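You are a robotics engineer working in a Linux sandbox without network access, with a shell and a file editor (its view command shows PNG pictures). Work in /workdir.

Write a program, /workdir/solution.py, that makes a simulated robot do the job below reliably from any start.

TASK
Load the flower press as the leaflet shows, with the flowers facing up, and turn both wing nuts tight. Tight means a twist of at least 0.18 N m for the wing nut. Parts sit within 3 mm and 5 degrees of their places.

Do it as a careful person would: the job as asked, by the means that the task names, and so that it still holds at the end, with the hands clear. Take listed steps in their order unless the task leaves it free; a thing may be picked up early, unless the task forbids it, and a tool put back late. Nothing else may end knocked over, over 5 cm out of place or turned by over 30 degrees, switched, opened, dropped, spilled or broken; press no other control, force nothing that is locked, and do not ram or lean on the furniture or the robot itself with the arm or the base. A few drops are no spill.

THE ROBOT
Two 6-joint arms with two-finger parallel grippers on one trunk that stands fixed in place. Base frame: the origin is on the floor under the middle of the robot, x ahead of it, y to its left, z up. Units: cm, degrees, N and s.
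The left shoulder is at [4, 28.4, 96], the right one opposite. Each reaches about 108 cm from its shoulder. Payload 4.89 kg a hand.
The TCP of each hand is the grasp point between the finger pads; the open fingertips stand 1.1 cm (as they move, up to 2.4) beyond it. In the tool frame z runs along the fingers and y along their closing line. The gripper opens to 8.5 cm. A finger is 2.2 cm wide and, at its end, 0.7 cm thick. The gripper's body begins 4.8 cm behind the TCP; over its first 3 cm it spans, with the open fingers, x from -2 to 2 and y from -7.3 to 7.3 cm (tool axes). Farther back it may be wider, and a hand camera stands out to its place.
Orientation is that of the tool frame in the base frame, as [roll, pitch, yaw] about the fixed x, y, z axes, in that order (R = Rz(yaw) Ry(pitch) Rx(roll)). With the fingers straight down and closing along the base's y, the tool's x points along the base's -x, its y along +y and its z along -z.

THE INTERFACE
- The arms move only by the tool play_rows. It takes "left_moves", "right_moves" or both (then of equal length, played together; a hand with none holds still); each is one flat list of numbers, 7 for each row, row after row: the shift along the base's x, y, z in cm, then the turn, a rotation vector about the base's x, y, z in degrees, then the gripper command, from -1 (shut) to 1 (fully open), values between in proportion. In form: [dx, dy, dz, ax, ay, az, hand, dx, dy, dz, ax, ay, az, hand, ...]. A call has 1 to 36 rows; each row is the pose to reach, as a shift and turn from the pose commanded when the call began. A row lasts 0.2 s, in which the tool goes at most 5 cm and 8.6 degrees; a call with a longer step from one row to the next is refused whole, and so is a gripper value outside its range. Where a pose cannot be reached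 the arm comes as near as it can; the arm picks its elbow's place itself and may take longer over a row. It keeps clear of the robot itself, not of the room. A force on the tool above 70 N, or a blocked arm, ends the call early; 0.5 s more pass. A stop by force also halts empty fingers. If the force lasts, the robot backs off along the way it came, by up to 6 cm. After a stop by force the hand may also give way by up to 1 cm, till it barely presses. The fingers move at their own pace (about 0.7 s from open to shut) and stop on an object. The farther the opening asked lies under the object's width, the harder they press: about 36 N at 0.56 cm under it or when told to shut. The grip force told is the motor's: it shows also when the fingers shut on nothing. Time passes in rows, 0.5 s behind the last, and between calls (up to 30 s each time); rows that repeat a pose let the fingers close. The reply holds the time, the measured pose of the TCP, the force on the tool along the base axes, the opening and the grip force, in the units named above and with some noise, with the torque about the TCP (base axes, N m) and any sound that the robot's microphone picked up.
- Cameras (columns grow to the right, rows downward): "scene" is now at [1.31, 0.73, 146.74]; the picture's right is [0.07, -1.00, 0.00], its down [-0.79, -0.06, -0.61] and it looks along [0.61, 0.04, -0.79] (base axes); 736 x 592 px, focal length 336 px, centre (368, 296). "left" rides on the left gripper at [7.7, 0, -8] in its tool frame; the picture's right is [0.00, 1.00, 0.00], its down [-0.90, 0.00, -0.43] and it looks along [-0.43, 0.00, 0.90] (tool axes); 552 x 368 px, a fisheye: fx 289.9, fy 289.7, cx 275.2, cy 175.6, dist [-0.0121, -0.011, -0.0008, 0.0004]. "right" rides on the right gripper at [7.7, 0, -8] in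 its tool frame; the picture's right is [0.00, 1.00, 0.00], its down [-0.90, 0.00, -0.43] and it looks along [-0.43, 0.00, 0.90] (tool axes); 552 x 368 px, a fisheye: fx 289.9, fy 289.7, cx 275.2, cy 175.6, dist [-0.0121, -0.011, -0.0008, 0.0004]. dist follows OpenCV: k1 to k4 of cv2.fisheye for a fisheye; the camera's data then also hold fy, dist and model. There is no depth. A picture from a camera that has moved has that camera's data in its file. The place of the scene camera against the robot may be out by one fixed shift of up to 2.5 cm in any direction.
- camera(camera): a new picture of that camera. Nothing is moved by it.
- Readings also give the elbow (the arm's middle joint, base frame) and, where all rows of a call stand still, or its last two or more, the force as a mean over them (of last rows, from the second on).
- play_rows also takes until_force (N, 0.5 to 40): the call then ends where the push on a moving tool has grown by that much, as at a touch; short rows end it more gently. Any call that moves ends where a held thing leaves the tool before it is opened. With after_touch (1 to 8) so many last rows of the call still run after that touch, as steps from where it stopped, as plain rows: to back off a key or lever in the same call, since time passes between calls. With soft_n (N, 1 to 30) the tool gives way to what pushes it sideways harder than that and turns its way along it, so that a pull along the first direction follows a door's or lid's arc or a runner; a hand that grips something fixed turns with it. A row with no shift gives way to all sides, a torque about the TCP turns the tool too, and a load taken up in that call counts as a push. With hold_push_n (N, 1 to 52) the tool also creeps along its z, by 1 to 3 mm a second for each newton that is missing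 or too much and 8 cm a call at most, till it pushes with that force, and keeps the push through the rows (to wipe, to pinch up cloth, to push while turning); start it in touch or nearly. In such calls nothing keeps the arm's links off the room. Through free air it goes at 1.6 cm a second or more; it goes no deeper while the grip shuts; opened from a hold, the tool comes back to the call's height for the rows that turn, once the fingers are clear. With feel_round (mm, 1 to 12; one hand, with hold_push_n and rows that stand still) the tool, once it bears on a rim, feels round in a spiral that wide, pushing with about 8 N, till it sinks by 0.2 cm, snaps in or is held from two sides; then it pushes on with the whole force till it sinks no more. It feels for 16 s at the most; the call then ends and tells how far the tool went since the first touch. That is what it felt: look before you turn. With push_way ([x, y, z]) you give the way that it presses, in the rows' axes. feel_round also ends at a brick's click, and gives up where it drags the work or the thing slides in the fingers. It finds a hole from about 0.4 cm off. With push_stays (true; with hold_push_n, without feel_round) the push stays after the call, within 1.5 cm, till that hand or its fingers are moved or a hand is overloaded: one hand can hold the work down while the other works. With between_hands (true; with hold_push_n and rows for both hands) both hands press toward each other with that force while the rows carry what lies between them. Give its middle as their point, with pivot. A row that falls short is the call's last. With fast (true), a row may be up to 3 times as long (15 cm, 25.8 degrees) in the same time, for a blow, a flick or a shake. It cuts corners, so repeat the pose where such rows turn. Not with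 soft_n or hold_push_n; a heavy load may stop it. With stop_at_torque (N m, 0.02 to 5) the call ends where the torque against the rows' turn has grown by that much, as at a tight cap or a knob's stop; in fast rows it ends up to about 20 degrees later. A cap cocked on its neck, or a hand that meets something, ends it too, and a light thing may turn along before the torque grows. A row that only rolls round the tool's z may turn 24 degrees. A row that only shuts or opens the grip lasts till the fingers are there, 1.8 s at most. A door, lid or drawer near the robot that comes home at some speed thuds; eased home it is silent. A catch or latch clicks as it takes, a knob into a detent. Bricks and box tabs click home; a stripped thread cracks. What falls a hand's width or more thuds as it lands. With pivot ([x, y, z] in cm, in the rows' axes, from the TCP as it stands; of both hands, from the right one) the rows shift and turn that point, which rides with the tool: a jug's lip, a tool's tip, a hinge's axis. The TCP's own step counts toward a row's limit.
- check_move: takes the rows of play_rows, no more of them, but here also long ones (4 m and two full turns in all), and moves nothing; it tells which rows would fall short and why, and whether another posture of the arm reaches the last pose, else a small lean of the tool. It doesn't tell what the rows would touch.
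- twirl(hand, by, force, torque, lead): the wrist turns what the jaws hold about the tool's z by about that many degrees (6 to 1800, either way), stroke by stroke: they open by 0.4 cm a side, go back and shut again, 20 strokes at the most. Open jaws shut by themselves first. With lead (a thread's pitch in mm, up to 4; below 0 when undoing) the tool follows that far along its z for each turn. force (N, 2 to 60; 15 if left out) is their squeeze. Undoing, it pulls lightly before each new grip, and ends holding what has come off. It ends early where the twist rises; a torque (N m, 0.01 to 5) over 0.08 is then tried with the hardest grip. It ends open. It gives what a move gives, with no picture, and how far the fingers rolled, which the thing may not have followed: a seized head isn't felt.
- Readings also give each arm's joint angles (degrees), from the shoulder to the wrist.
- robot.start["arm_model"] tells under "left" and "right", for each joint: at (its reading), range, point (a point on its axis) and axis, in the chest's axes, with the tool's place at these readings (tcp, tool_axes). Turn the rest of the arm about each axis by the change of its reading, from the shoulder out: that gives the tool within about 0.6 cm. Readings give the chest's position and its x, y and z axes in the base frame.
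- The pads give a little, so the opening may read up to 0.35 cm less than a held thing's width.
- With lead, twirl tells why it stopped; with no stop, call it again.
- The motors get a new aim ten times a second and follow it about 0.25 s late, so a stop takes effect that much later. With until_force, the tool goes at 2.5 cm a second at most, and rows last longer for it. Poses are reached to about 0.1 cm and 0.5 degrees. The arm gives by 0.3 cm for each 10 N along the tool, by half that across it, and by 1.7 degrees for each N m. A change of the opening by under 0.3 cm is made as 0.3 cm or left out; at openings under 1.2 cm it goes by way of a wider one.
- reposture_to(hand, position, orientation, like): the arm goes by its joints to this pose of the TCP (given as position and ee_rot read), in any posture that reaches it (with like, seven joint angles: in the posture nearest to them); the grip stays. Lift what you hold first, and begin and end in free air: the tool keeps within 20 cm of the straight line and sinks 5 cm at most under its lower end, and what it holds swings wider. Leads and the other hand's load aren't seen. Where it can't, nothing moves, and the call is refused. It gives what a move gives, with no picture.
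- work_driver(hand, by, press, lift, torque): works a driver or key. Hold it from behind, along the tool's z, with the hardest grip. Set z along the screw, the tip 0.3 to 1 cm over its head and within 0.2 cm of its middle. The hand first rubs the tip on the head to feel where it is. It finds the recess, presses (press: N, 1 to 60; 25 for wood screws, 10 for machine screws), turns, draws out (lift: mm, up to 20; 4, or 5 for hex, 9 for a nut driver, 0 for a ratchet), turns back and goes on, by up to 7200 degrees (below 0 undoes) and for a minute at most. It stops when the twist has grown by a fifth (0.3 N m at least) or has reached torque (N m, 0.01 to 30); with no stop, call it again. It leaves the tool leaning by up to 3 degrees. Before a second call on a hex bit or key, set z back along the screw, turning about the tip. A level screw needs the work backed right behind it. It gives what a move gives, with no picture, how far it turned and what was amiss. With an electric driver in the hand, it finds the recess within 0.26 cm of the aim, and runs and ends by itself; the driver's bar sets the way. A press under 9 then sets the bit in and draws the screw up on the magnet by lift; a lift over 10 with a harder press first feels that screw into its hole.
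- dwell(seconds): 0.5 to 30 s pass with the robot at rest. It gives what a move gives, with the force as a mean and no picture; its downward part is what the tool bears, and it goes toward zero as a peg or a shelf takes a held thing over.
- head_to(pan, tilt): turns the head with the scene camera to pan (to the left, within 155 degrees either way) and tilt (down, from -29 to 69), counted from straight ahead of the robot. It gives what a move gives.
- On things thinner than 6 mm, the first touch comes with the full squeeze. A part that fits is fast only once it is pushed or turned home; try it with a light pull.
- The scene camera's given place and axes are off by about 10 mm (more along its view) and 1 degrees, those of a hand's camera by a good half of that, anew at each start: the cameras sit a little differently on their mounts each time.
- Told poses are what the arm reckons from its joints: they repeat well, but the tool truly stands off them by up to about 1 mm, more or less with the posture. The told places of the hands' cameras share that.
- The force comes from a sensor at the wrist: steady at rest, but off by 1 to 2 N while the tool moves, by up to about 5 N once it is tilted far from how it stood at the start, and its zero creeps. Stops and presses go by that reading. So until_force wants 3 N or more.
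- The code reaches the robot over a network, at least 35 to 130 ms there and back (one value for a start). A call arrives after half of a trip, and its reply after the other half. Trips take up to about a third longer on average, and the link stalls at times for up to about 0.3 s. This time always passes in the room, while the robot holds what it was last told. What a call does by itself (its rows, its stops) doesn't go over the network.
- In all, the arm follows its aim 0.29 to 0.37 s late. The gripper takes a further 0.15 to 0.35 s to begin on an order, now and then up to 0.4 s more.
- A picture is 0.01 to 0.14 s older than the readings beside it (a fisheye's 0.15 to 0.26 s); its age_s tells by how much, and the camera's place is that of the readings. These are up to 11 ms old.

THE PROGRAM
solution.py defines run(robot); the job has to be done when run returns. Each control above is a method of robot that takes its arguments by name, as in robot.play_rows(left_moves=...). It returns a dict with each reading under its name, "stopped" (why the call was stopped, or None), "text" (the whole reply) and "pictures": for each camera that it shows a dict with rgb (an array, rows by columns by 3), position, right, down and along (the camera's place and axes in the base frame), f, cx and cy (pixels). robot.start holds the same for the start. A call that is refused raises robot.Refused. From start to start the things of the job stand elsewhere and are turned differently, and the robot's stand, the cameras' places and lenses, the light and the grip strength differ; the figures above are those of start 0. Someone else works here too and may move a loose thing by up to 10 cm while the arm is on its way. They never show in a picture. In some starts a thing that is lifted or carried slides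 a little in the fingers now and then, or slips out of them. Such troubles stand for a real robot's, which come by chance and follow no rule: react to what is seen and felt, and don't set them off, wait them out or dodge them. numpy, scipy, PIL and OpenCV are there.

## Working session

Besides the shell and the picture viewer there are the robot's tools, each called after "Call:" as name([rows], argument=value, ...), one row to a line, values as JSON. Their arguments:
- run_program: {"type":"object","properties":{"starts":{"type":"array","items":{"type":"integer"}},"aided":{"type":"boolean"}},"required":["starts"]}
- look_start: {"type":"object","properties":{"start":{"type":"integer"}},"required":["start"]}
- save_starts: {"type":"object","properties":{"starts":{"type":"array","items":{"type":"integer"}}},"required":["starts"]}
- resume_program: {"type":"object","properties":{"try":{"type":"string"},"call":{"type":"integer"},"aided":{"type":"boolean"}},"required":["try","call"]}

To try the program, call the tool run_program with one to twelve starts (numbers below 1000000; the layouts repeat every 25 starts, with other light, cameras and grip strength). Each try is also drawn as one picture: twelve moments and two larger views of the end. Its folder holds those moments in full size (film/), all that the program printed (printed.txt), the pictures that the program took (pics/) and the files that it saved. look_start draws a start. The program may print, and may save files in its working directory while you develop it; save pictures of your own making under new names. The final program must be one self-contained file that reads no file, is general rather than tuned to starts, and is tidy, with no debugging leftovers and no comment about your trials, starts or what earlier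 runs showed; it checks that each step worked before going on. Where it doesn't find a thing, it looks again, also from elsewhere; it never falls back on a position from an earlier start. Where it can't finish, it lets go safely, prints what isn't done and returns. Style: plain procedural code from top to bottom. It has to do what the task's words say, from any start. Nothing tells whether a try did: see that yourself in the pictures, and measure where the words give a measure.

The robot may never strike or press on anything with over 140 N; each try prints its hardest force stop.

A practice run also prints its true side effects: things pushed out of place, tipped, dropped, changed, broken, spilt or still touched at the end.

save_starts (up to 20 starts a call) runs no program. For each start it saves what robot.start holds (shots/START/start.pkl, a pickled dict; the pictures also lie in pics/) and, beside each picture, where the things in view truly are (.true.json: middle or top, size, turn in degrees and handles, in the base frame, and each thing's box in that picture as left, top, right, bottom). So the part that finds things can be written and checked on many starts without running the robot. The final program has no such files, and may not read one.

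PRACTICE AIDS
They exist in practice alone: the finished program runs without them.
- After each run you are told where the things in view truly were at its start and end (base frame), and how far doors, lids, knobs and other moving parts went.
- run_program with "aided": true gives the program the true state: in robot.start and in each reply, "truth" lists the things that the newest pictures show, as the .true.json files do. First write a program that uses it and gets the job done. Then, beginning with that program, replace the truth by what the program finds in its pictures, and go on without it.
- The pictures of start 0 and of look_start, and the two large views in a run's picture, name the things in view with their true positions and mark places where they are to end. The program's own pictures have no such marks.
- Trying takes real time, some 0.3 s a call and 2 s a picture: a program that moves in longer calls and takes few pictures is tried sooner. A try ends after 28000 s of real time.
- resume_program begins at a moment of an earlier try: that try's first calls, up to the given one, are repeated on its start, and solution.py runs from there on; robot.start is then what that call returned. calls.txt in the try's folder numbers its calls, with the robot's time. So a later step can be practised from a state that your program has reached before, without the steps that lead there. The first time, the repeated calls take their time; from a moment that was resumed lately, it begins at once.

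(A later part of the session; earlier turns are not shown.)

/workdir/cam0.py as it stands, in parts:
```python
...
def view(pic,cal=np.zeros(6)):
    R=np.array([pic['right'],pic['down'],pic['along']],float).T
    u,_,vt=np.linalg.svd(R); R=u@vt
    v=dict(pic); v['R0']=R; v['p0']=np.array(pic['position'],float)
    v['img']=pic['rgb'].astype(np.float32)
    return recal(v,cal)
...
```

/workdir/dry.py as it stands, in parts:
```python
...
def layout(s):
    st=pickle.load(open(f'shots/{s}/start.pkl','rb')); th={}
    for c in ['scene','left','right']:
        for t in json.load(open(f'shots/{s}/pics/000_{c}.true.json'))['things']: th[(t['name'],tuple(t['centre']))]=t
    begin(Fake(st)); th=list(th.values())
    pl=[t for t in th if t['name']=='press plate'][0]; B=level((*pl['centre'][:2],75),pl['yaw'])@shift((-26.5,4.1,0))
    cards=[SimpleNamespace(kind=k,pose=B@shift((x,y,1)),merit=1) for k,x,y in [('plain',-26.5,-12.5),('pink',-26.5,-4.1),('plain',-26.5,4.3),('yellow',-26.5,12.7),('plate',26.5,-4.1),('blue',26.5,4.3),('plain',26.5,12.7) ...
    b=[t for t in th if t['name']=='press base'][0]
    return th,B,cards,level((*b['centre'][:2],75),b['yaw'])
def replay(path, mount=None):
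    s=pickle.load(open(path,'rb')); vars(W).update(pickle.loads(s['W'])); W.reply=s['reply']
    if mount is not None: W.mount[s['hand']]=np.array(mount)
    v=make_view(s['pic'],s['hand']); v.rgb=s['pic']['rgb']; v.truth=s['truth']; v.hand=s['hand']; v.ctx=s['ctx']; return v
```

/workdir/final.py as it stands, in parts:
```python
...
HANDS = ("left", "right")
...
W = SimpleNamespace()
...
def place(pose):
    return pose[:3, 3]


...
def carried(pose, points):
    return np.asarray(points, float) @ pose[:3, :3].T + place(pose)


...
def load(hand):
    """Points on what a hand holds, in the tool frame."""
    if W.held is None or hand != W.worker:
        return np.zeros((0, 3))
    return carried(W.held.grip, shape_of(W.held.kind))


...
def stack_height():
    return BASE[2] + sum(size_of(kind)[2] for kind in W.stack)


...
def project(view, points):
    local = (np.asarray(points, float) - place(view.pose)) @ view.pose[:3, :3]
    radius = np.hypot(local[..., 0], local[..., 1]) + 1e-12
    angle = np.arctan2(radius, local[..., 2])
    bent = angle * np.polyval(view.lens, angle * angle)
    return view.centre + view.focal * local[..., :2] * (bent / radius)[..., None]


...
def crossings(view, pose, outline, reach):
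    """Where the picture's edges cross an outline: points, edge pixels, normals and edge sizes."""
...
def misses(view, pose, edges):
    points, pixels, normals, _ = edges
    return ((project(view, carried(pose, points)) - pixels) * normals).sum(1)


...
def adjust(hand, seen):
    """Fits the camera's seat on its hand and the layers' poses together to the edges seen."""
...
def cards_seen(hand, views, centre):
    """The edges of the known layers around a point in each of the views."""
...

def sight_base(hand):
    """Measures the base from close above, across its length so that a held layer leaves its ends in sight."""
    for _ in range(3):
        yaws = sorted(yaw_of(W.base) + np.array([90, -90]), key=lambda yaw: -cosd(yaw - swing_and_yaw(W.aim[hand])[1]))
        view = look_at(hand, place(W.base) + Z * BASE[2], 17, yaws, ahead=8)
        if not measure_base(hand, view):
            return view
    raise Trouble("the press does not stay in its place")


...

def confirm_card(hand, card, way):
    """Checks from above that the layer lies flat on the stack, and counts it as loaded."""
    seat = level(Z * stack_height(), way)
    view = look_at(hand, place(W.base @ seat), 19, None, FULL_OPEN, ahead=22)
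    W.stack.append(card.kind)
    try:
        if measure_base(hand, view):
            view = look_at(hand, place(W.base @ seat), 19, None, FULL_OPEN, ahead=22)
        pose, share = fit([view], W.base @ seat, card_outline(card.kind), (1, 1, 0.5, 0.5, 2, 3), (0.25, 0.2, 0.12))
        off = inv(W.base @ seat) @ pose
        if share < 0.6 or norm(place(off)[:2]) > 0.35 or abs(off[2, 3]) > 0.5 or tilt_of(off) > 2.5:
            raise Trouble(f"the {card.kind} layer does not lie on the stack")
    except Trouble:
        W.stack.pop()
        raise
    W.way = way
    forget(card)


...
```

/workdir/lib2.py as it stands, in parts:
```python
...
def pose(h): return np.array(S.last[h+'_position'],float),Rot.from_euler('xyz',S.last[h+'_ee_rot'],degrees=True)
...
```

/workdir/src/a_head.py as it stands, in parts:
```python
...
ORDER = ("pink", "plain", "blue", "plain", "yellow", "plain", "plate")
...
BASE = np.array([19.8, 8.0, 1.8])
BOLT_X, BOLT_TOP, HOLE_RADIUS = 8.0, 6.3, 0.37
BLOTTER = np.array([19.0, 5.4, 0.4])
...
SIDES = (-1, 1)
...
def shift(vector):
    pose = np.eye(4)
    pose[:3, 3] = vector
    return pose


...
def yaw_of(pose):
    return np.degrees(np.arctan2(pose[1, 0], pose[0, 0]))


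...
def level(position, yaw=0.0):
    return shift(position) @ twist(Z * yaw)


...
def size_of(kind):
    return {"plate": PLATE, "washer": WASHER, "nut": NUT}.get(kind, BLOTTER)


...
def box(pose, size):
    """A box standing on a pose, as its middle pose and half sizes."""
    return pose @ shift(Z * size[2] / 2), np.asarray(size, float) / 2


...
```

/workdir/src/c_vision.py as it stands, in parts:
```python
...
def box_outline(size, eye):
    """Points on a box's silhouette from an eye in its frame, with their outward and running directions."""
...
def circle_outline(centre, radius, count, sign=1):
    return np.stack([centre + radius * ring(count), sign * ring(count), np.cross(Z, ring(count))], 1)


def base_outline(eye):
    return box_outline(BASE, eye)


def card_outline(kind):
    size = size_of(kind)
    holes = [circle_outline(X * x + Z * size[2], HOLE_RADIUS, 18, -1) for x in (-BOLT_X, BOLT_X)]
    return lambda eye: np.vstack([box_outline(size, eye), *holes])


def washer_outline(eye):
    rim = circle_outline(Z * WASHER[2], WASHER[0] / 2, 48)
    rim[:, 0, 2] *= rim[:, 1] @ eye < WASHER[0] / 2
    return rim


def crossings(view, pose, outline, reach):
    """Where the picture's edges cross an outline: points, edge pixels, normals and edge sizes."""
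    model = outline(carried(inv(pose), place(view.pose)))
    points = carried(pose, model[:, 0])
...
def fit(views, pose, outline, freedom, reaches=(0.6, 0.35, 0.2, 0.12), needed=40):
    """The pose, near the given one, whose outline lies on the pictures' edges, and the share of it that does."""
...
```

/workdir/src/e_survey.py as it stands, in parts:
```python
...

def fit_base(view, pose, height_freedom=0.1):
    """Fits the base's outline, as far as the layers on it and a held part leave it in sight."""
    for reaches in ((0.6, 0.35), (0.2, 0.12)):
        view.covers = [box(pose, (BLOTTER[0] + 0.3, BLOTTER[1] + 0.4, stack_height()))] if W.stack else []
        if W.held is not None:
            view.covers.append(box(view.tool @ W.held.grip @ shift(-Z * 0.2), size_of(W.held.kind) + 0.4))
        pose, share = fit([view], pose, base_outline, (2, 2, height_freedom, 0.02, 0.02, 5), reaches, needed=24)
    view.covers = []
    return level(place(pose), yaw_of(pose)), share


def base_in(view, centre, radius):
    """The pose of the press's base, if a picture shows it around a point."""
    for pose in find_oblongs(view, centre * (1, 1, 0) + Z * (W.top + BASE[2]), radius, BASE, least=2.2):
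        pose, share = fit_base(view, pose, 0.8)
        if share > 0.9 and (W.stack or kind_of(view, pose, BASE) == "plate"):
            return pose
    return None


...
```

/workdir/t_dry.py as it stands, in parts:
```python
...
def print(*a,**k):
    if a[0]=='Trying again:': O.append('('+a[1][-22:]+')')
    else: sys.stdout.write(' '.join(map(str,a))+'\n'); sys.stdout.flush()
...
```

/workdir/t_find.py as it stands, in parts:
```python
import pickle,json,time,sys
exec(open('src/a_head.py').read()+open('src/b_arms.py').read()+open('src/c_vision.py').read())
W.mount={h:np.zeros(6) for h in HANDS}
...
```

View /workdir/m.png

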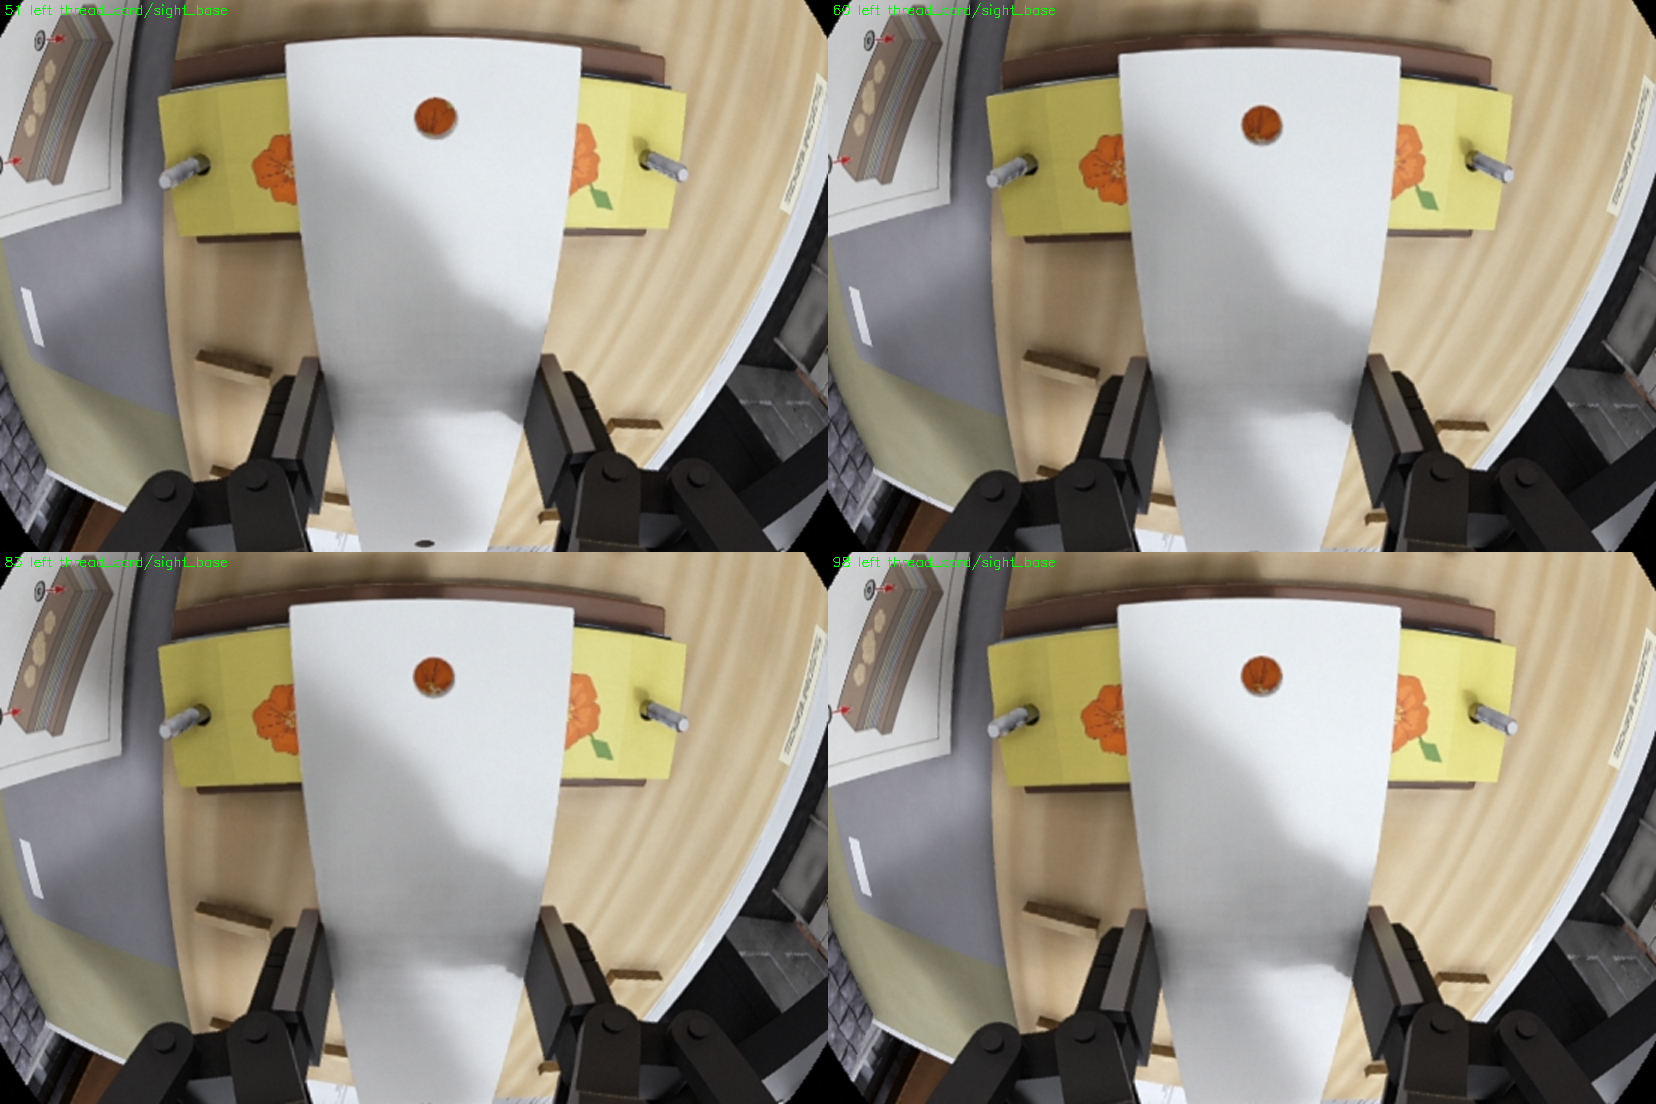

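```bash
cd /workdir; cat t_a.py; grep -n calibrate runs/027*/printed.txt; cat t_dry.py
```

```text
exec(open('dry.py').read())
import glob
layout(1)
for run in ('027_start1','027_start18'):
  E={'left':[],'right':[]}
  for f in sorted(glob.glob(f'runs/{run}/p*.pkl'))[::2]:
    s=pickle.load(open(f,'rb')); W.reply=s['reply']; h=s['hand']; t=measured(h)
    E[h].append([*(np.array(s['pic']['position'])-carried(t,CAMERA)),*place(t),tilt_of(t)])
  for h in E:
    e=np.array(E[h]); print(run,h,len(e),e[:,:3].mean(0).round(3),e[:,:3].std(0).round(3))
    if run=='027_start1': print(e[:10].round(2))
s=pickle.load(open('runs/017_start18/n00.pkl','rb')); print(type(s), s.keys() if hasattr(s,'keys') else len(s))
print(W.reply['text'][:900])
runs/027_start1/printed.txt:1:[23 p10] calibrate left top 74.94 mount [-0.49, -0.66, 0.72, -0.26, 0.35, 0.65]
runs/027_start1/printed.txt:2:[42 p18] calibrate right top 75.04 mount [0.18, 0.11, -0.26, -0.42, 0.09, 0.0]
runs/027_start18/printed.txt:1:[23 p10] calibrate left top 74.95 mount [-0.59, -0.65, -1.01, -0.36, -0.3, 0.22]
runs/027_start18/printed.txt:2:[42 p18] calibrate right top 75.03 mount [0.52, 0.28, 0.42, 0.35, 0.26, 0.26]
"""Dry run over layouts; with R as first argument the nuts lie at random places."""
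exec(open('dry.py').read())
import traceback
class Ref(Exception): pass
Fake.Refused=Ref
def look(hand): return SimpleNamespace(hand=hand,tool=measured(hand),pose=measured(hand)@shift(CAMERA),covers=[])
def fit(views,pose,*a,**k): return pose,1.0
def fit_base(view,pose,*a): return pose,1.0
def kind_of(v,pose,size): return min(W.loose,key=lambda c:norm(place(c.pose)-place(pose))).kind
def holding(*a): return True
def check_grip(v): pass
def pinpoint(views,f,near): return near
def nut_pose(views,c):
    n=min(loose('nut'),key=lambda n:norm(place(n.pose)-c)); return n.pose,1.0
_lift=lift
def lift(hand,h,**o):
    _lift(hand,h,**o); return o.get('until_force')==4
UF=[0]
def upward_force(h): UF[0]-=4; return UF[0]
_tn=turn_nut
def turn_nut(side,a,**o):
    _tn(side,a,**o); W.reply[W.worker+'_ft_torque']=[0,0,0.5]; return W.nuts[side].turned>700
_pw=pinch_wings
def pinch_wings(*a): return _pw(*a)[0],0
def cards_seen(hand,views,c): O.append(f'cal{hand[0]}{len(views)}'); return [(v,0,0) for v in views]
def adjust(h,s): return W.loose
_take=take
def take(hand,thing,grasp,*a,**k):
    O.append(f"{thing.kind[:3]}:{hand[0]}"+(f"t{tilt_of(grasp):.0f}" if tilt_of(grasp)>1 else '')+(('W' if a[1]<1.1 else 'H') if thing.kind=='nut' else '')); _take(hand,thing,grasp,*a,**k)
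def give_up_on(t): W.duds.append(place(t.pose)); return False
def recover():
    O.append('!')
    if W.held is not None: raise
def print(*a,**k):
    if a[0]=='Trying again:': O.append('('+a[1][-22:]+')')
    else: sys.stdout.write(' '.join(map(str,a))+'\n'); sys.stdout.flush()
def why(hand,pose):
    f=posture(hand,pose)
    if f is None: return 'unreachable'
    a,fe=f; balls=np.vstack([carried(pose,HAND_BALLS[:,:3]),fe]); room=gaps(balls,W.obstacles)-np.append(HAND_BALLS[:,3],7.0)
    return a.round(0).tolist(),'room',float(room.min().round(1)),int(room.argmin()),'apart',float(norm((balls-W.arm[other(hand)].root)[:,:2],axis=1).min().round(0)),round(float(strain(hand,pose)),1)
bf=lambda p: carried(inv(W.board),place(p)).round(1)
def go(s,rand=False):
    global O,B,th
    th,B,cards,base=layout(s%25); O=[]; t0=time.time(); rng=np.random.default_rng(s)
    for c in cards: c.lost=False
    W.loose=cards; W.base=base; lay_out_board()
    try:
        if rand: W.stack=list(ORDER); W.loose=[]; W.washers=[-1,1]; survey_obstacles()
        else:
            for h in HANDS: calibrate(h)
            O=O[::3]
            for k in ORDER: persist(load_layer,k)
            for x in (22.5,30.5): W.loose.append(SimpleNamespace(kind='washer',pose=shift(carried(B,(x,-12,.8))),lost=False))
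        for t in th:
            if t['name']=='wing nut':
                c,yaw=np.array(t['centre'][:2]),t['yaw']
                while rand:
                    c=np.array(t['centre'][:2])+rng.uniform(-7,7,2); yaw=rng.uniform(0,360)
                    if gaps(np.array([[*c,75.5]]),things_on_board())[0]>2.6 and abs(carried(inv(W.board),(*c,75))[1])<15: break
                if t['tilt']<45: p=level((*c,75),yaw)
                else: p=level((*c,75.72),yaw)@twist(X*90)@twist(Z*rng.choice([-19,19,0]))@shift(-Z*.94)
                W.loose.append(SimpleNamespace(kind='nut',pose=p,lost=False))
        assert len(loose('nut'))==2
        survey_obstacles()
        if not rand:
            for side in SIDES: persist(fit_washer,side)
        for side in SIDES: persist(start_nut,side); persist(run_down,side); O.append('/%.1f'%plan_turning(W.nuts[side].hand,side)[0])
        for side in SIDES: persist(tighten,side)
        for h in HANDS: park(h)
    except Exception as e: O=O[:24]+['FAIL '+repr(e)+' '+' < '.join(f.name for f in traceback.extract_tb(e.__traceback__)[::-1][:7])]
    print(s,' '.join(O),f'rows {W.robot.rows} calls {W.robot.calls} {time.time()-t0:.0f}s')
if __name__=='__main__' and len(sys.argv)>1:
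    for s in sys.argv[1:]:
        if s!='R': go(int(s),sys.argv[1]=='R')
```

```bash
cd /workdir; cat > recal.py <<'E'
exec(open('dry.py').read())
import glob
def recal(run):
    out={}
    for h in HANDS:
        fs=[f for f in sorted(glob.glob(f'runs/{run}/p*.pkl'))[:30] if (lambda s: 'calibrate' in s['ctx'] and s['hand']==h)(pickle.load(open(f,'rb')))]
        views=[replay(f) for f in fs]
        def discomfort(card):
            return (abs(norm((place(card.pose) - W.arm[h].root)[:2]) - 55)+ 1.5 * abs(carried(inv(W.board), place(card.pose))[1] + 3) + 30 * (card.kind == "plate"))
        c=place(sorted(W.loose,key=discomfort)[0].pose); W.mount[h]=np.zeros(6)
        for k in range(3):
            seen=cards_seen(h,views,c); used=adjust(h,seen)
        out[h]=W.mount[h].copy(); print(run,h,len(views),len(seen),W.mount[h].round(2),round(min(o.pose[2,3] for o in used)-1,2))
    return out
if __name__=='__main__':
    pickle.dump({r:recal(r) for r in ('027_start1','027_start18')},open('mounts.pkl','wb'))
E
python recal.py
```

```text
027_start1 left 8 23 [-0.48 -0.65  0.76 -0.24  0.35  0.65] 74.93
027_start1 right 8 21 [ 0.18  0.09 -0.21 -0.43 -0.    0.23] 75.0
027_start18 left 8 14 [-0.57 -0.66 -1.01 -0.42 -0.35  0.27] 74.97
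027_start18 right 8 19 [0.52 0.26 0.43 0.27 0.26 0.34] 75.01
```

```bash
cd /workdir; python - <<'E'
import re
s=open('src/a_head.py').read()
s=s.replace("BOLT_X, BOLT_TOP, HOLE_RADIUS = 8.0, 6.3, 0.37","BOLT_X, BOLT_TOP, BOLT_RADIUS, HOLE_RADIUS = 8.0, 6.3, 0.25, 0.37")
open('src/a_head.py','w').write(s)
s=open('src/c_vision.py').read()
s=s.replace('''def base_outline(eye):
    return box_outline(BASE, eye)
''','''def base_outline(eye):
    """The base's silhouette and those of its bare bolts."""
    rows = list(box_outline(BASE, eye))
    for foot in (X * side * BOLT_X for side in SIDES if side not in W.nuts):
        away = (foot - eye) * (1, 1, 0) / norm((foot - eye)[:2])
        for side, height in product(SIDES, np.linspace(stack_height() + 0.7, BOLT_TOP - 0.15, 8)):
            outward = side * np.cross(Z, away)
            rows.append([foot + BOLT_RADIUS * outward + Z * height, outward, Z])
        end = circle_outline(foot + Z * BOLT_TOP, BOLT_RADIUS, 20)
        rows += list(end[end[:, 1] @ away > 0.5])
    return np.array(rows)


def press_outline(eye):
    """The base's outline together with that of the top layer."""
    top = box_outline(BLOTTER * (1, 1, 0), eye)
    top[:, 0, 2] = stack_height()
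    return np.vstack([base_outline(eye), top]) if W.stack else base_outline(eye)
''')
open('src/c_vision.py','w').write(s)
s=open('src/e_survey.py').read()
a=s.index('def fit_base'); b=s.index('def base_in')
s=s[:a]+'''def fit_base(view, pose, height_freedom=0.1):
    """Fits the outline of the press, as far as the layers on it and a held part leave it in sight."""
    held = [] if W.held is None else [box(view.tool @ W.held.grip @ shift(-Z * 0.2), size_of(W.held.kind) + 0.4)]
    for outline, reaches, margin in ((press_outline, (0.6, 0.35), -0.2), (base_outline, (0.2, 0.12), 0.4)):
        view.covers = held + [box(pose, (*BLOTTER[:2] + margin, stack_height() - 0.05))] * bool(W.stack)
        pose, share = fit([view], pose, outline, (2, 2, height_freedom, 0.02, 0.02, 5), reaches, needed=24)
    view.covers = []
    return level(place(pose), yaw_of(pose)), share


'''+s[b:]
open('src/e_survey.py','w').write(s)
E
./build.sh
cat > t_b.py <<'E'
exec(open('dry.py').read())
import glob
M=pickle.load(open('mounts.pkl','rb'))
if len(sys.argv)>1: BOLT_RADIUS=float(sys.argv[1])
for run in M:
  for f in sorted(glob.glob(f'runs/{run}/p*.pkl')):
    s=pickle.load(open(f,'rb'))
    if s['ctx'][-1:] not in (['sight_base'],['confirm_card']): continue
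    v=replay(f,M[run][s['hand']])
    if 'confirm_card' in s['ctx']: W.stack.append([t for t in ORDER][len(W.stack)])
    W.top=75.0; W.base=level((*place(W.base)[:2],75),yaw_of(W.base))
    p,q=fit_base(v,W.base)
    T=[t for t in (v.truth or []) if t['name']=='press base']
    rs=[]
    for d in ((.4,.3,1),(-.3,.4,-1),(0,-.5,0),(.5,0,0)):
        p2,q2=fit_base(v,W.base@level((d[0],d[1],0),d[2])); rs.append(f"{norm(place(p2)-place(p)):.2f}/{q2:.2f}")
    print(run[4:],f[-8:-4],s['hand'][0],s['ctx'][-1][:5],len(W.stack),W.held and W.held.kind,place(p).round(2),round(yaw_of(p),2),round(q,2),T and (T[0]['centre'][:2],T[0]['yaw']),*rs)
E
python t_b.py
```

```text
1734 final.py
start1 p020 l sight 0 pink [67.68 16.7  74.91] 59.04 0.93 ([67.7, 16.6], -121.0) 0.00/0.91 0.00/0.92 0.00/0.93 0.00/0.93
start1 p021 l sight 0 pink [67.69 16.71 74.88] 59.05 0.91 ([67.7, 16.6], -121.0) 0.00/0.91 0.00/0.91 0.00/0.91 0.00/0.91
start1 p022 l sight 0 pink [67.7  16.71 74.91] 59.06 0.91 ([67.7, 16.6], -121.0) 0.00/0.91 0.00/0.91 0.00/0.91 0.00/0.91
start1 p023 l sight 0 pink [67.67 16.7  74.88] 59.08 0.91 ([67.7, 16.6], -121.0) 0.00/0.90 0.00/0.91 0.00/0.91 0.00/0.91
start1 p025 l confi 1 None [67.67 16.67 75.01] 59.09 0.87 ([67.7, 16.6], -121.0) 0.04/0.88 0.00/0.88 0.01/0.87 0.07/0.87
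start1 p027 l sight 1 plain [67.67 16.68 74.88] 59.07 0.83 ([67.7, 16.6], -121.0) 0.00/0.82 0.00/0.82 0.00/0.83 0.00/0.83
start1 p028 l sight 1 plain [67.67 16.69 74.85] 59.18 0.7 ([67.7, 16.6], -121.0) 0.03/0.80 0.03/0.79 0.01/0.70 0.03/0.81
start1 p030 l confi 2 None [67.65 16.67 74.92] 59.12 0.88 ([67.7, 16.6], -121.0) 0.01/0.88 0.00/0.88 0.00/0.88 0.01/0.88
start1 p032 r sight 2 blue [67.64 16.56 74.98] 59.06 0.88 ([67.7, 16.6], -121.0) 0.00/0.89 0.02/0.87 0.01/0.90 0.00/0.88
start1 p034 r confi 3 None [67.66 16.51 74.99] 59.04 0.91 ([67.7, 16.6], -121.0) 0.00/0.90 0.02/0.84 0.00/0.91 0.01/0.91
start1 p036 l sight 3 plain [67.68 16.72 74.94] 59.15 0.94 ([67.7, 16.6], -121.0) 0.01/0.96 0.01/0.96 0.00/0.94 0.00/0.94
start1 p037 l sight 3 plain [67.66 16.69 74.91] 59.07 0.84 ([67.7, 16.6], -121.0) 0.00/0.86 0.15/0.55 0.01/0.84 0.00/0.85
start1 p039 l sight 3 plain [67.65 16.64 74.91] 59.12 0.77 ([67.6, 16.6], -121.0) 0.00/0.77 0.20/0.50 0.01/0.76 0.00/0.76
start1 p041 l confi 4 None [67.63 16.66 74.96] 59.12 0.91 ([67.6, 16.6], -121.0) 0.01/0.91 0.02/0.90 0.00/0.91 0.00/0.91
start1 p043 l sight 4 yellow [67.63 16.7  74.91] 59.14 0.89 ([67.6, 16.6], -121.0) 0.00/0.89 0.00/0.90 0.00/0.89 0.00/0.89
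start1 p044 l sight 4 yellow [67.61 16.63 74.91] 59.04 0.89 ([67.6, 16.6], -121.0) 0.01/0.88 0.08/0.58 0.01/0.86 0.00/0.89
start1 p046 l confi 5 None [67.62 16.66 74.95] 59.07 0.86 ([67.6, 16.6], -121.0) 0.00/0.88 0.00/0.87 0.01/0.86 0.01/0.88
start1 p049 l sight 5 plain [67.63 16.69 74.88] 59.04 0.8 ([67.6, 16.6], -121.0) 0.00/0.80 0.01/0.81 0.00/0.81 0.00/0.82
start1 p051 l sight 5 plain [67.59 16.69 74.88] 59.06 0.81 ([67.6, 16.6], -121.0) 0.01/0.84 0.01/0.80 0.01/0.76 0.00/0.82
start1 p057 l sight 5 plain [67.62 16.73 74.91] 59.03 0.85 ([67.6, 16.6], -121.0) 0.01/0.84 0.01/0.87 0.00/0.85 0.00/0.83
start1 p058 l sight 5 plain [67.63 16.74 74.89] 59.02 0.87 ([67.6, 16.6], -121.0) 0.01/0.88 0.02/0.87 0.00/0.87 0.00/0.87
start1 p059 l sight 5 plain [67.61 16.67 74.88] 59.0 0.85 ([67.6, 16.6], -121.0) 0.02/0.80 0.02/0.77 0.01/0.83 0.01/0.83
start1 p060 l sight 5 plain [67.54 16.66 74.85] 59.19 0.72 ([67.6, 16.6], -121.0) 0.01/0.72 0.02/0.71 0.07/0.75 0.01/0.76
start1 p066 l sight 5 plain [67.62 16.74 74.91] 59.01 0.85 ([67.6, 16.6], -121.0) 0.00/0.86 0.01/0.85 0.01/0.85 0.01/0.87
start1 p067 l sight 5 plain [67.61 16.67 74.89] 59.04 0.83 ([67.6, 16.6], -121.0) 0.01/0.81 0.01/0.81 0.01/0.79 0.01/0.83
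start1 p073 l sight 5 plain [67.65 16.72 74.91] 59.08 0.89 ([67.6, 16.6], -121.0) 0.01/0.90 0.02/0.91 0.00/0.89 0.00/0.90
start1 p074 l sight 5 plain [67.64 16.71 74.92] 59.02 0.85 ([67.6, 16.6], -121.0) 0.01/0.85 0.01/0.85 0.00/0.84 0.00/0.84
start1 p075 l sight 5 plain [67.64 16.71 74.91] 59.04 0.9 ([67.6, 16.6], -121.0) 0.01/0.88 0.02/0.89 0.00/0.90 0.00/0.89
start1 p076 l sight 5 plain [67.64 16.67 74.9 ] 58.95 0.86 ([67.6, 16.6], -121.0) 0.01/0.86 0.01/0.86 0.01/0.87 0.01/0.86
start1 p082 l sight 5 plain [67.65 16.72 74.91] 59.05 0.85 ([67.6, 16.6], -121.0) 0.01/0.86 0.01/0.85 0.00/0.87 0.00/0.86
start1 p083 l sight 5 plain [67.63 16.67 74.9 ] 59.0 0.82 ([67.6, 16.6], -121.0) 0.01/0.83 0.02/0.83 0.01/0.79 0.01/0.82
start1 p089 l sight 5 plain [67.63 16.72 74.91] 59.03 0.85 ([67.6, 16.6], -121.0) 0.01/0.85 0.01/0.86 0.00/0.85 0.00/0.85
start1 p090 l sight 5 plain [67.6  16.67 74.88] 59.11 0.78 ([67.6, 16.6], -121.0) 0.01/0.75 0.02/0.75 0.03/0.67 0.00/0.75
start1 p096 l sight 5 plain [67.65 16.72 74.9 ] 59.0 0.86 ([67.6, 16.6], -121.0) 0.01/0.87 0.01/0.84 0.00/0.85 0.00/0.85
start1 p097 l sight 5 plain [67.65 16.73 74.92] 59.03 0.85 ([67.6, 16.6], -121.0) 0.01/0.84 0.01/0.85 0.00/0.87 0.00/0.85
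start1 p098 l sight 5 plain [67.63 16.67 74.9 ] 58.96 0.85 ([67.6, 16.6], -121.0) 0.01/0.84 0.01/0.85 0.02/0.84 0.01/0.85
start1 p104 l sight 5 plain [67.67 16.73 74.91] 59.04 0.88 ([67.6, 16.6], -121.0) 0.01/0.89 0.02/0.86 0.00/0.86 0.00/0.86
start1 p105 l sight 5 plain [67.62 16.66 74.88] 59.06 0.79 ([67.6, 16.6], -121.0) 0.01/0.76 0.02/0.75 0.03/0.79 0.01/0.73
start1 p111 l sight 5 plain [67.66 16.71 74.94] 59.01 0.86 ([67.6, 16.6], -121.0) 0.01/0.86 0.01/0.86 0.00/0.86 0.00/0.86
start1 p112 l sight 5 plain [67.67 16.72 74.93] 59.0 0.87 ([67.6, 16.6], -121.0) 0.01/0.87 0.02/0.87 0.00/0.87 0.00/0.87
start1 p113 l sight 5 plain [67.66 16.73 74.92] 59.01 0.88 ([67.6, 16.6], -121.0) 0.01/0.87 0.01/0.88 0.00/0.90 0.00/0.88
start1 p114 l sight 5 plain [67.66 16.71 74.89] 59.02 0.86 ([67.6, 16.6], -121.0) 0.02/0.86 0.02/0.87 0.00/0.86 0.00/0.86
start1 p116 l confi 6 None [67.67 16.67 74.9 ] 58.97 0.88 ([67.6, 16.6], -121.0) 0.00/0.88 0.06/0.88 0.03/0.90 0.01/0.88
start1 p118 r sight 6 plate [67.61 16.52 74.94] 58.85 0.85 ([67.6, 16.6], -121.0) 0.01/0.85 0.01/0.85 0.00/0.85 0.00/0.85
start1 p120 r confi 7 None [67.65 16.55 74.96] 58.91 0.94 ([67.6, 16.6], -121.0) 0.02/0.93 0.01/0.92 0.01/0.94 0.02/0.92
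start1 p124 r sight 7 washer [67.64 16.51 74.89] 58.9 1.0 ([67.6, 16.6], -121.0) 0.38/0.73 0.01/1.00 0.01/1.00 0.38/0.73
start1 p125 r sight 7 washer [67.62 16.52 74.92] 58.64 0.63 ([67.6, 16.6], -121.0) 0.00/0.61 0.00/0.58 0.00/0.60 0.03/0.66
start1 p134 r sight 7 washer [67.62 16.52 74.92] 58.8 0.89 ([67.6, 16.6], -121.0) 0.32/0.60 0.05/0.88 0.02/0.82 0.31/0.59
start1 p135 r sight 7 washer [67.69 16.5  74.95] 58.72 0.7 ([67.6, 16.6], -121.0) 0.01/0.71 0.02/0.80 0.01/0.70 0.46/0.61
start18 p020 r sight 0 pink [ 49.06 -37.98  74.87] 89.83 0.9 ([49.0, -38.0], -90.0) 0.00/0.89 0.21/0.75 0.00/0.89 0.00/0.88
start18 p022 r confi 1 None [ 49.08 -37.94  74.94] 89.64 0.87 ([49.0, -38.0], -90.0) 0.04/0.90 0.00/0.88 0.00/0.87 0.06/0.88
start18 p024 r sight 1 plain [ 49.06 -37.95  74.87] 89.79 0.85 ([49.0, -38.0], -90.0) 0.01/0.85 0.00/0.85 0.00/0.86 0.02/0.86
start18 p026 r confi 2 None [ 49.08 -37.9   74.87] 89.7 0.85 ([49.0, -38.0], -90.0) 0.01/0.84 0.08/0.90 0.02/0.81 0.03/0.82
start18 p028 r sight 2 blue [ 49.04 -37.97  74.9 ] 89.66 0.86 ([49.0, -38.0], -90.0) 0.00/0.86 0.00/0.86 0.00/0.85 0.00/0.84
start18 p030 r confi 3 None [ 49.07 -37.95  74.9 ] 89.69 0.87 ([49.0, -38.0], -90.0) 0.07/0.85 0.04/0.88 0.01/0.88 0.16/0.83
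start18 p040 r sight 3 plain [ 49.07 -37.92  74.89] 89.91 0.85 ([49.0, -38.0], -90.0) 0.00/0.85 0.01/0.83 0.00/0.84 0.00/0.85
start18 p041 r sight 3 plain [ 49.03 -37.9   74.87] 89.8 0.88 ([49.0, -38.0], -90.0) 0.00/0.87 0.00/0.87 0.00/0.88 0.00/0.88
start18 p043 r confi 4 None [ 49.07 -37.91  74.89] 89.7 0.81 ([49.0, -38.0], -90.0) 0.00/0.81 0.02/0.91 0.01/0.81 0.07/0.80
start18 p045 r sight 4 yellow [ 48.98 -37.94  74.9 ] 89.56 0.9 ([49.0, -38.0], -90.0) 0.01/0.90 0.01/0.90 0.00/0.90 0.00/0.90
start18 p047 r confi 5 None [ 49.06 -37.87  74.89] 89.72 0.93 ([49.0, -37.9], -90.0) 0.00/0.94 0.02/0.94 0.01/0.95 0.00/0.94
start18 p049 r sight 5 plain [ 49.02 -37.89  74.88] 89.56 0.84 ([49.0, -37.9], -90.0) 0.01/0.84 0.01/0.83 0.00/0.88 0.00/0.84
start18 p050 r sight 5 plain [ 49.04 -37.86  74.87] 89.78 0.86 ([49.0, -37.9], -90.0) 0.01/0.88 0.02/0.88 0.01/0.88 0.00/0.87
start18 p052 r confi 6 None [ 49.08 -37.85  74.86] 89.71 0.88 ([49.0, -37.9], -90.0) 0.01/0.88 0.04/0.84 0.02/0.88 0.08/0.87
start18 p054 r sight 6 plate [ 49.   -37.87  74.94] 89.58 0.83 ([49.0, -37.9], -90.0) 0.02/0.80 0.01/0.85 0.15/0.56 0.00/0.81
start18 p056 r confi 7 None [ 49.03 -37.92  74.87] 89.72 0.85 ([49.0, -37.9], -90.0) 0.02/0.85 0.00/0.83 0.00/0.85 0.00/0.84
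start18 p060 r sight 7 washer [ 49.06 -37.9   74.88] 89.7 0.81 ([49.0, -37.9], -90.0) 0.00/0.81 0.00/0.81 0.01/0.82 0.01/0.82
start18 p065 r sight 7 washer [ 49.05 -37.88  74.9 ] 89.66 0.89 ([49.0, -37.9], -90.0) 0.00/0.89 0.03/0.90 0.00/0.89 0.01/0.90
start18 p074 r sight 7 nut [ 49.04 -37.84  74.85] 89.71 0.87 ([49.0, -37.9], -90.0) 0.01/0.87 0.03/0.85 0.03/0.78 0.02/0.87
start18 p084 r sight 7 nut [ 48.99 -37.7   74.89] 89.73 0.82 ([48.9, -37.8], -90.0) 0.00/0.82 0.01/0.88 0.04/0.94 0.02/0.94
start18 p085 r sight 7 None [ 48.98 -37.67  74.89] 89.38 1.0 ([48.9, -37.7], -90.0) 0.00/1.00 0.01/1.00 0.00/1.00 0.00/1.00
start18 p086 r sight 7 None [ 48.97 -37.63  74.91] 87.98 1.0 ([48.9, -37.7], -92.0) 0.00/1.00 0.00/1.00 0.01/1.00 0.00/1.00
start18 p087 r sight 7 None [ 49.04 -37.69  74.91] 86.98 1.0 ([49.0, -37.7], -93.0) 0.00/1.00 0.01/1.00 0.01/1.00 0.01/1.00
```

```bash
cd /workdir; cat > t_b2.py <<'E'
exec(open('dry.py').read())
import glob
M=pickle.load(open('mounts.pkl','rb'))
if len(sys.argv)>1: BOLT_RADIUS=float(sys.argv[1])
ims=[]
for run,n in (('027_start1',20),('027_start1',60),('027_start1',125),('027_start1',135),('027_start18',24),('027_start18',60)):
    f=f'runs/{run}/p{n:03d}.pkl'; s=pickle.load(open(f,'rb')); v=replay(f,M[run][s['hand']])
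    W.top=75.0; W.base=level((*place(W.base)[:2],75),yaw_of(W.base))
    p,q=fit_base(v,W.base)
    held = [] if W.held is None else [box(v.tool @ W.held.grip @ shift(-Z * 0.2), size_of(W.held.kind) + 0.4)]
    v.covers = held + [box(p, (*BLOTTER[:2] + .4, stack_height() - 0.05))] * bool(W.stack)
    e=crossings(v,p,base_outline,0.12); m=misses(v,p,e)
    row=[]
    for side in SIDES:
        c=project(v,carried(p,(side*8,0,4.5))); K=6; x0,y0=int(c[0])-32,int(c[1])-45
        M2=np.array([[K,0,-x0*K],[0,K,-y0*K]],float); im=cv2.warpAffine(np.ascontiguousarray(v.rgb[...,::-1]),M2,(64*K,90*K),flags=cv2.INTER_CUBIC)
        for a,b,r,sz in zip(project(v,carried(p,e[0])),e[1],m,e[3]):
            cv2.circle(im,tuple(int(t) for t in (a-(x0,y0))*K),1,(0,255,0),-1); cv2.circle(im,tuple(int(t) for t in (b-(x0,y0))*K),1,(0,0,255),-1)
        row.append(im)
    ims.append(np.hstack(row))
cv2.imwrite('m.png',np.vstack([np.hstack(ims[i:i+2]) for i in (0,2,4)]))
E
python t_b2.py
```

```text
(no output)
```

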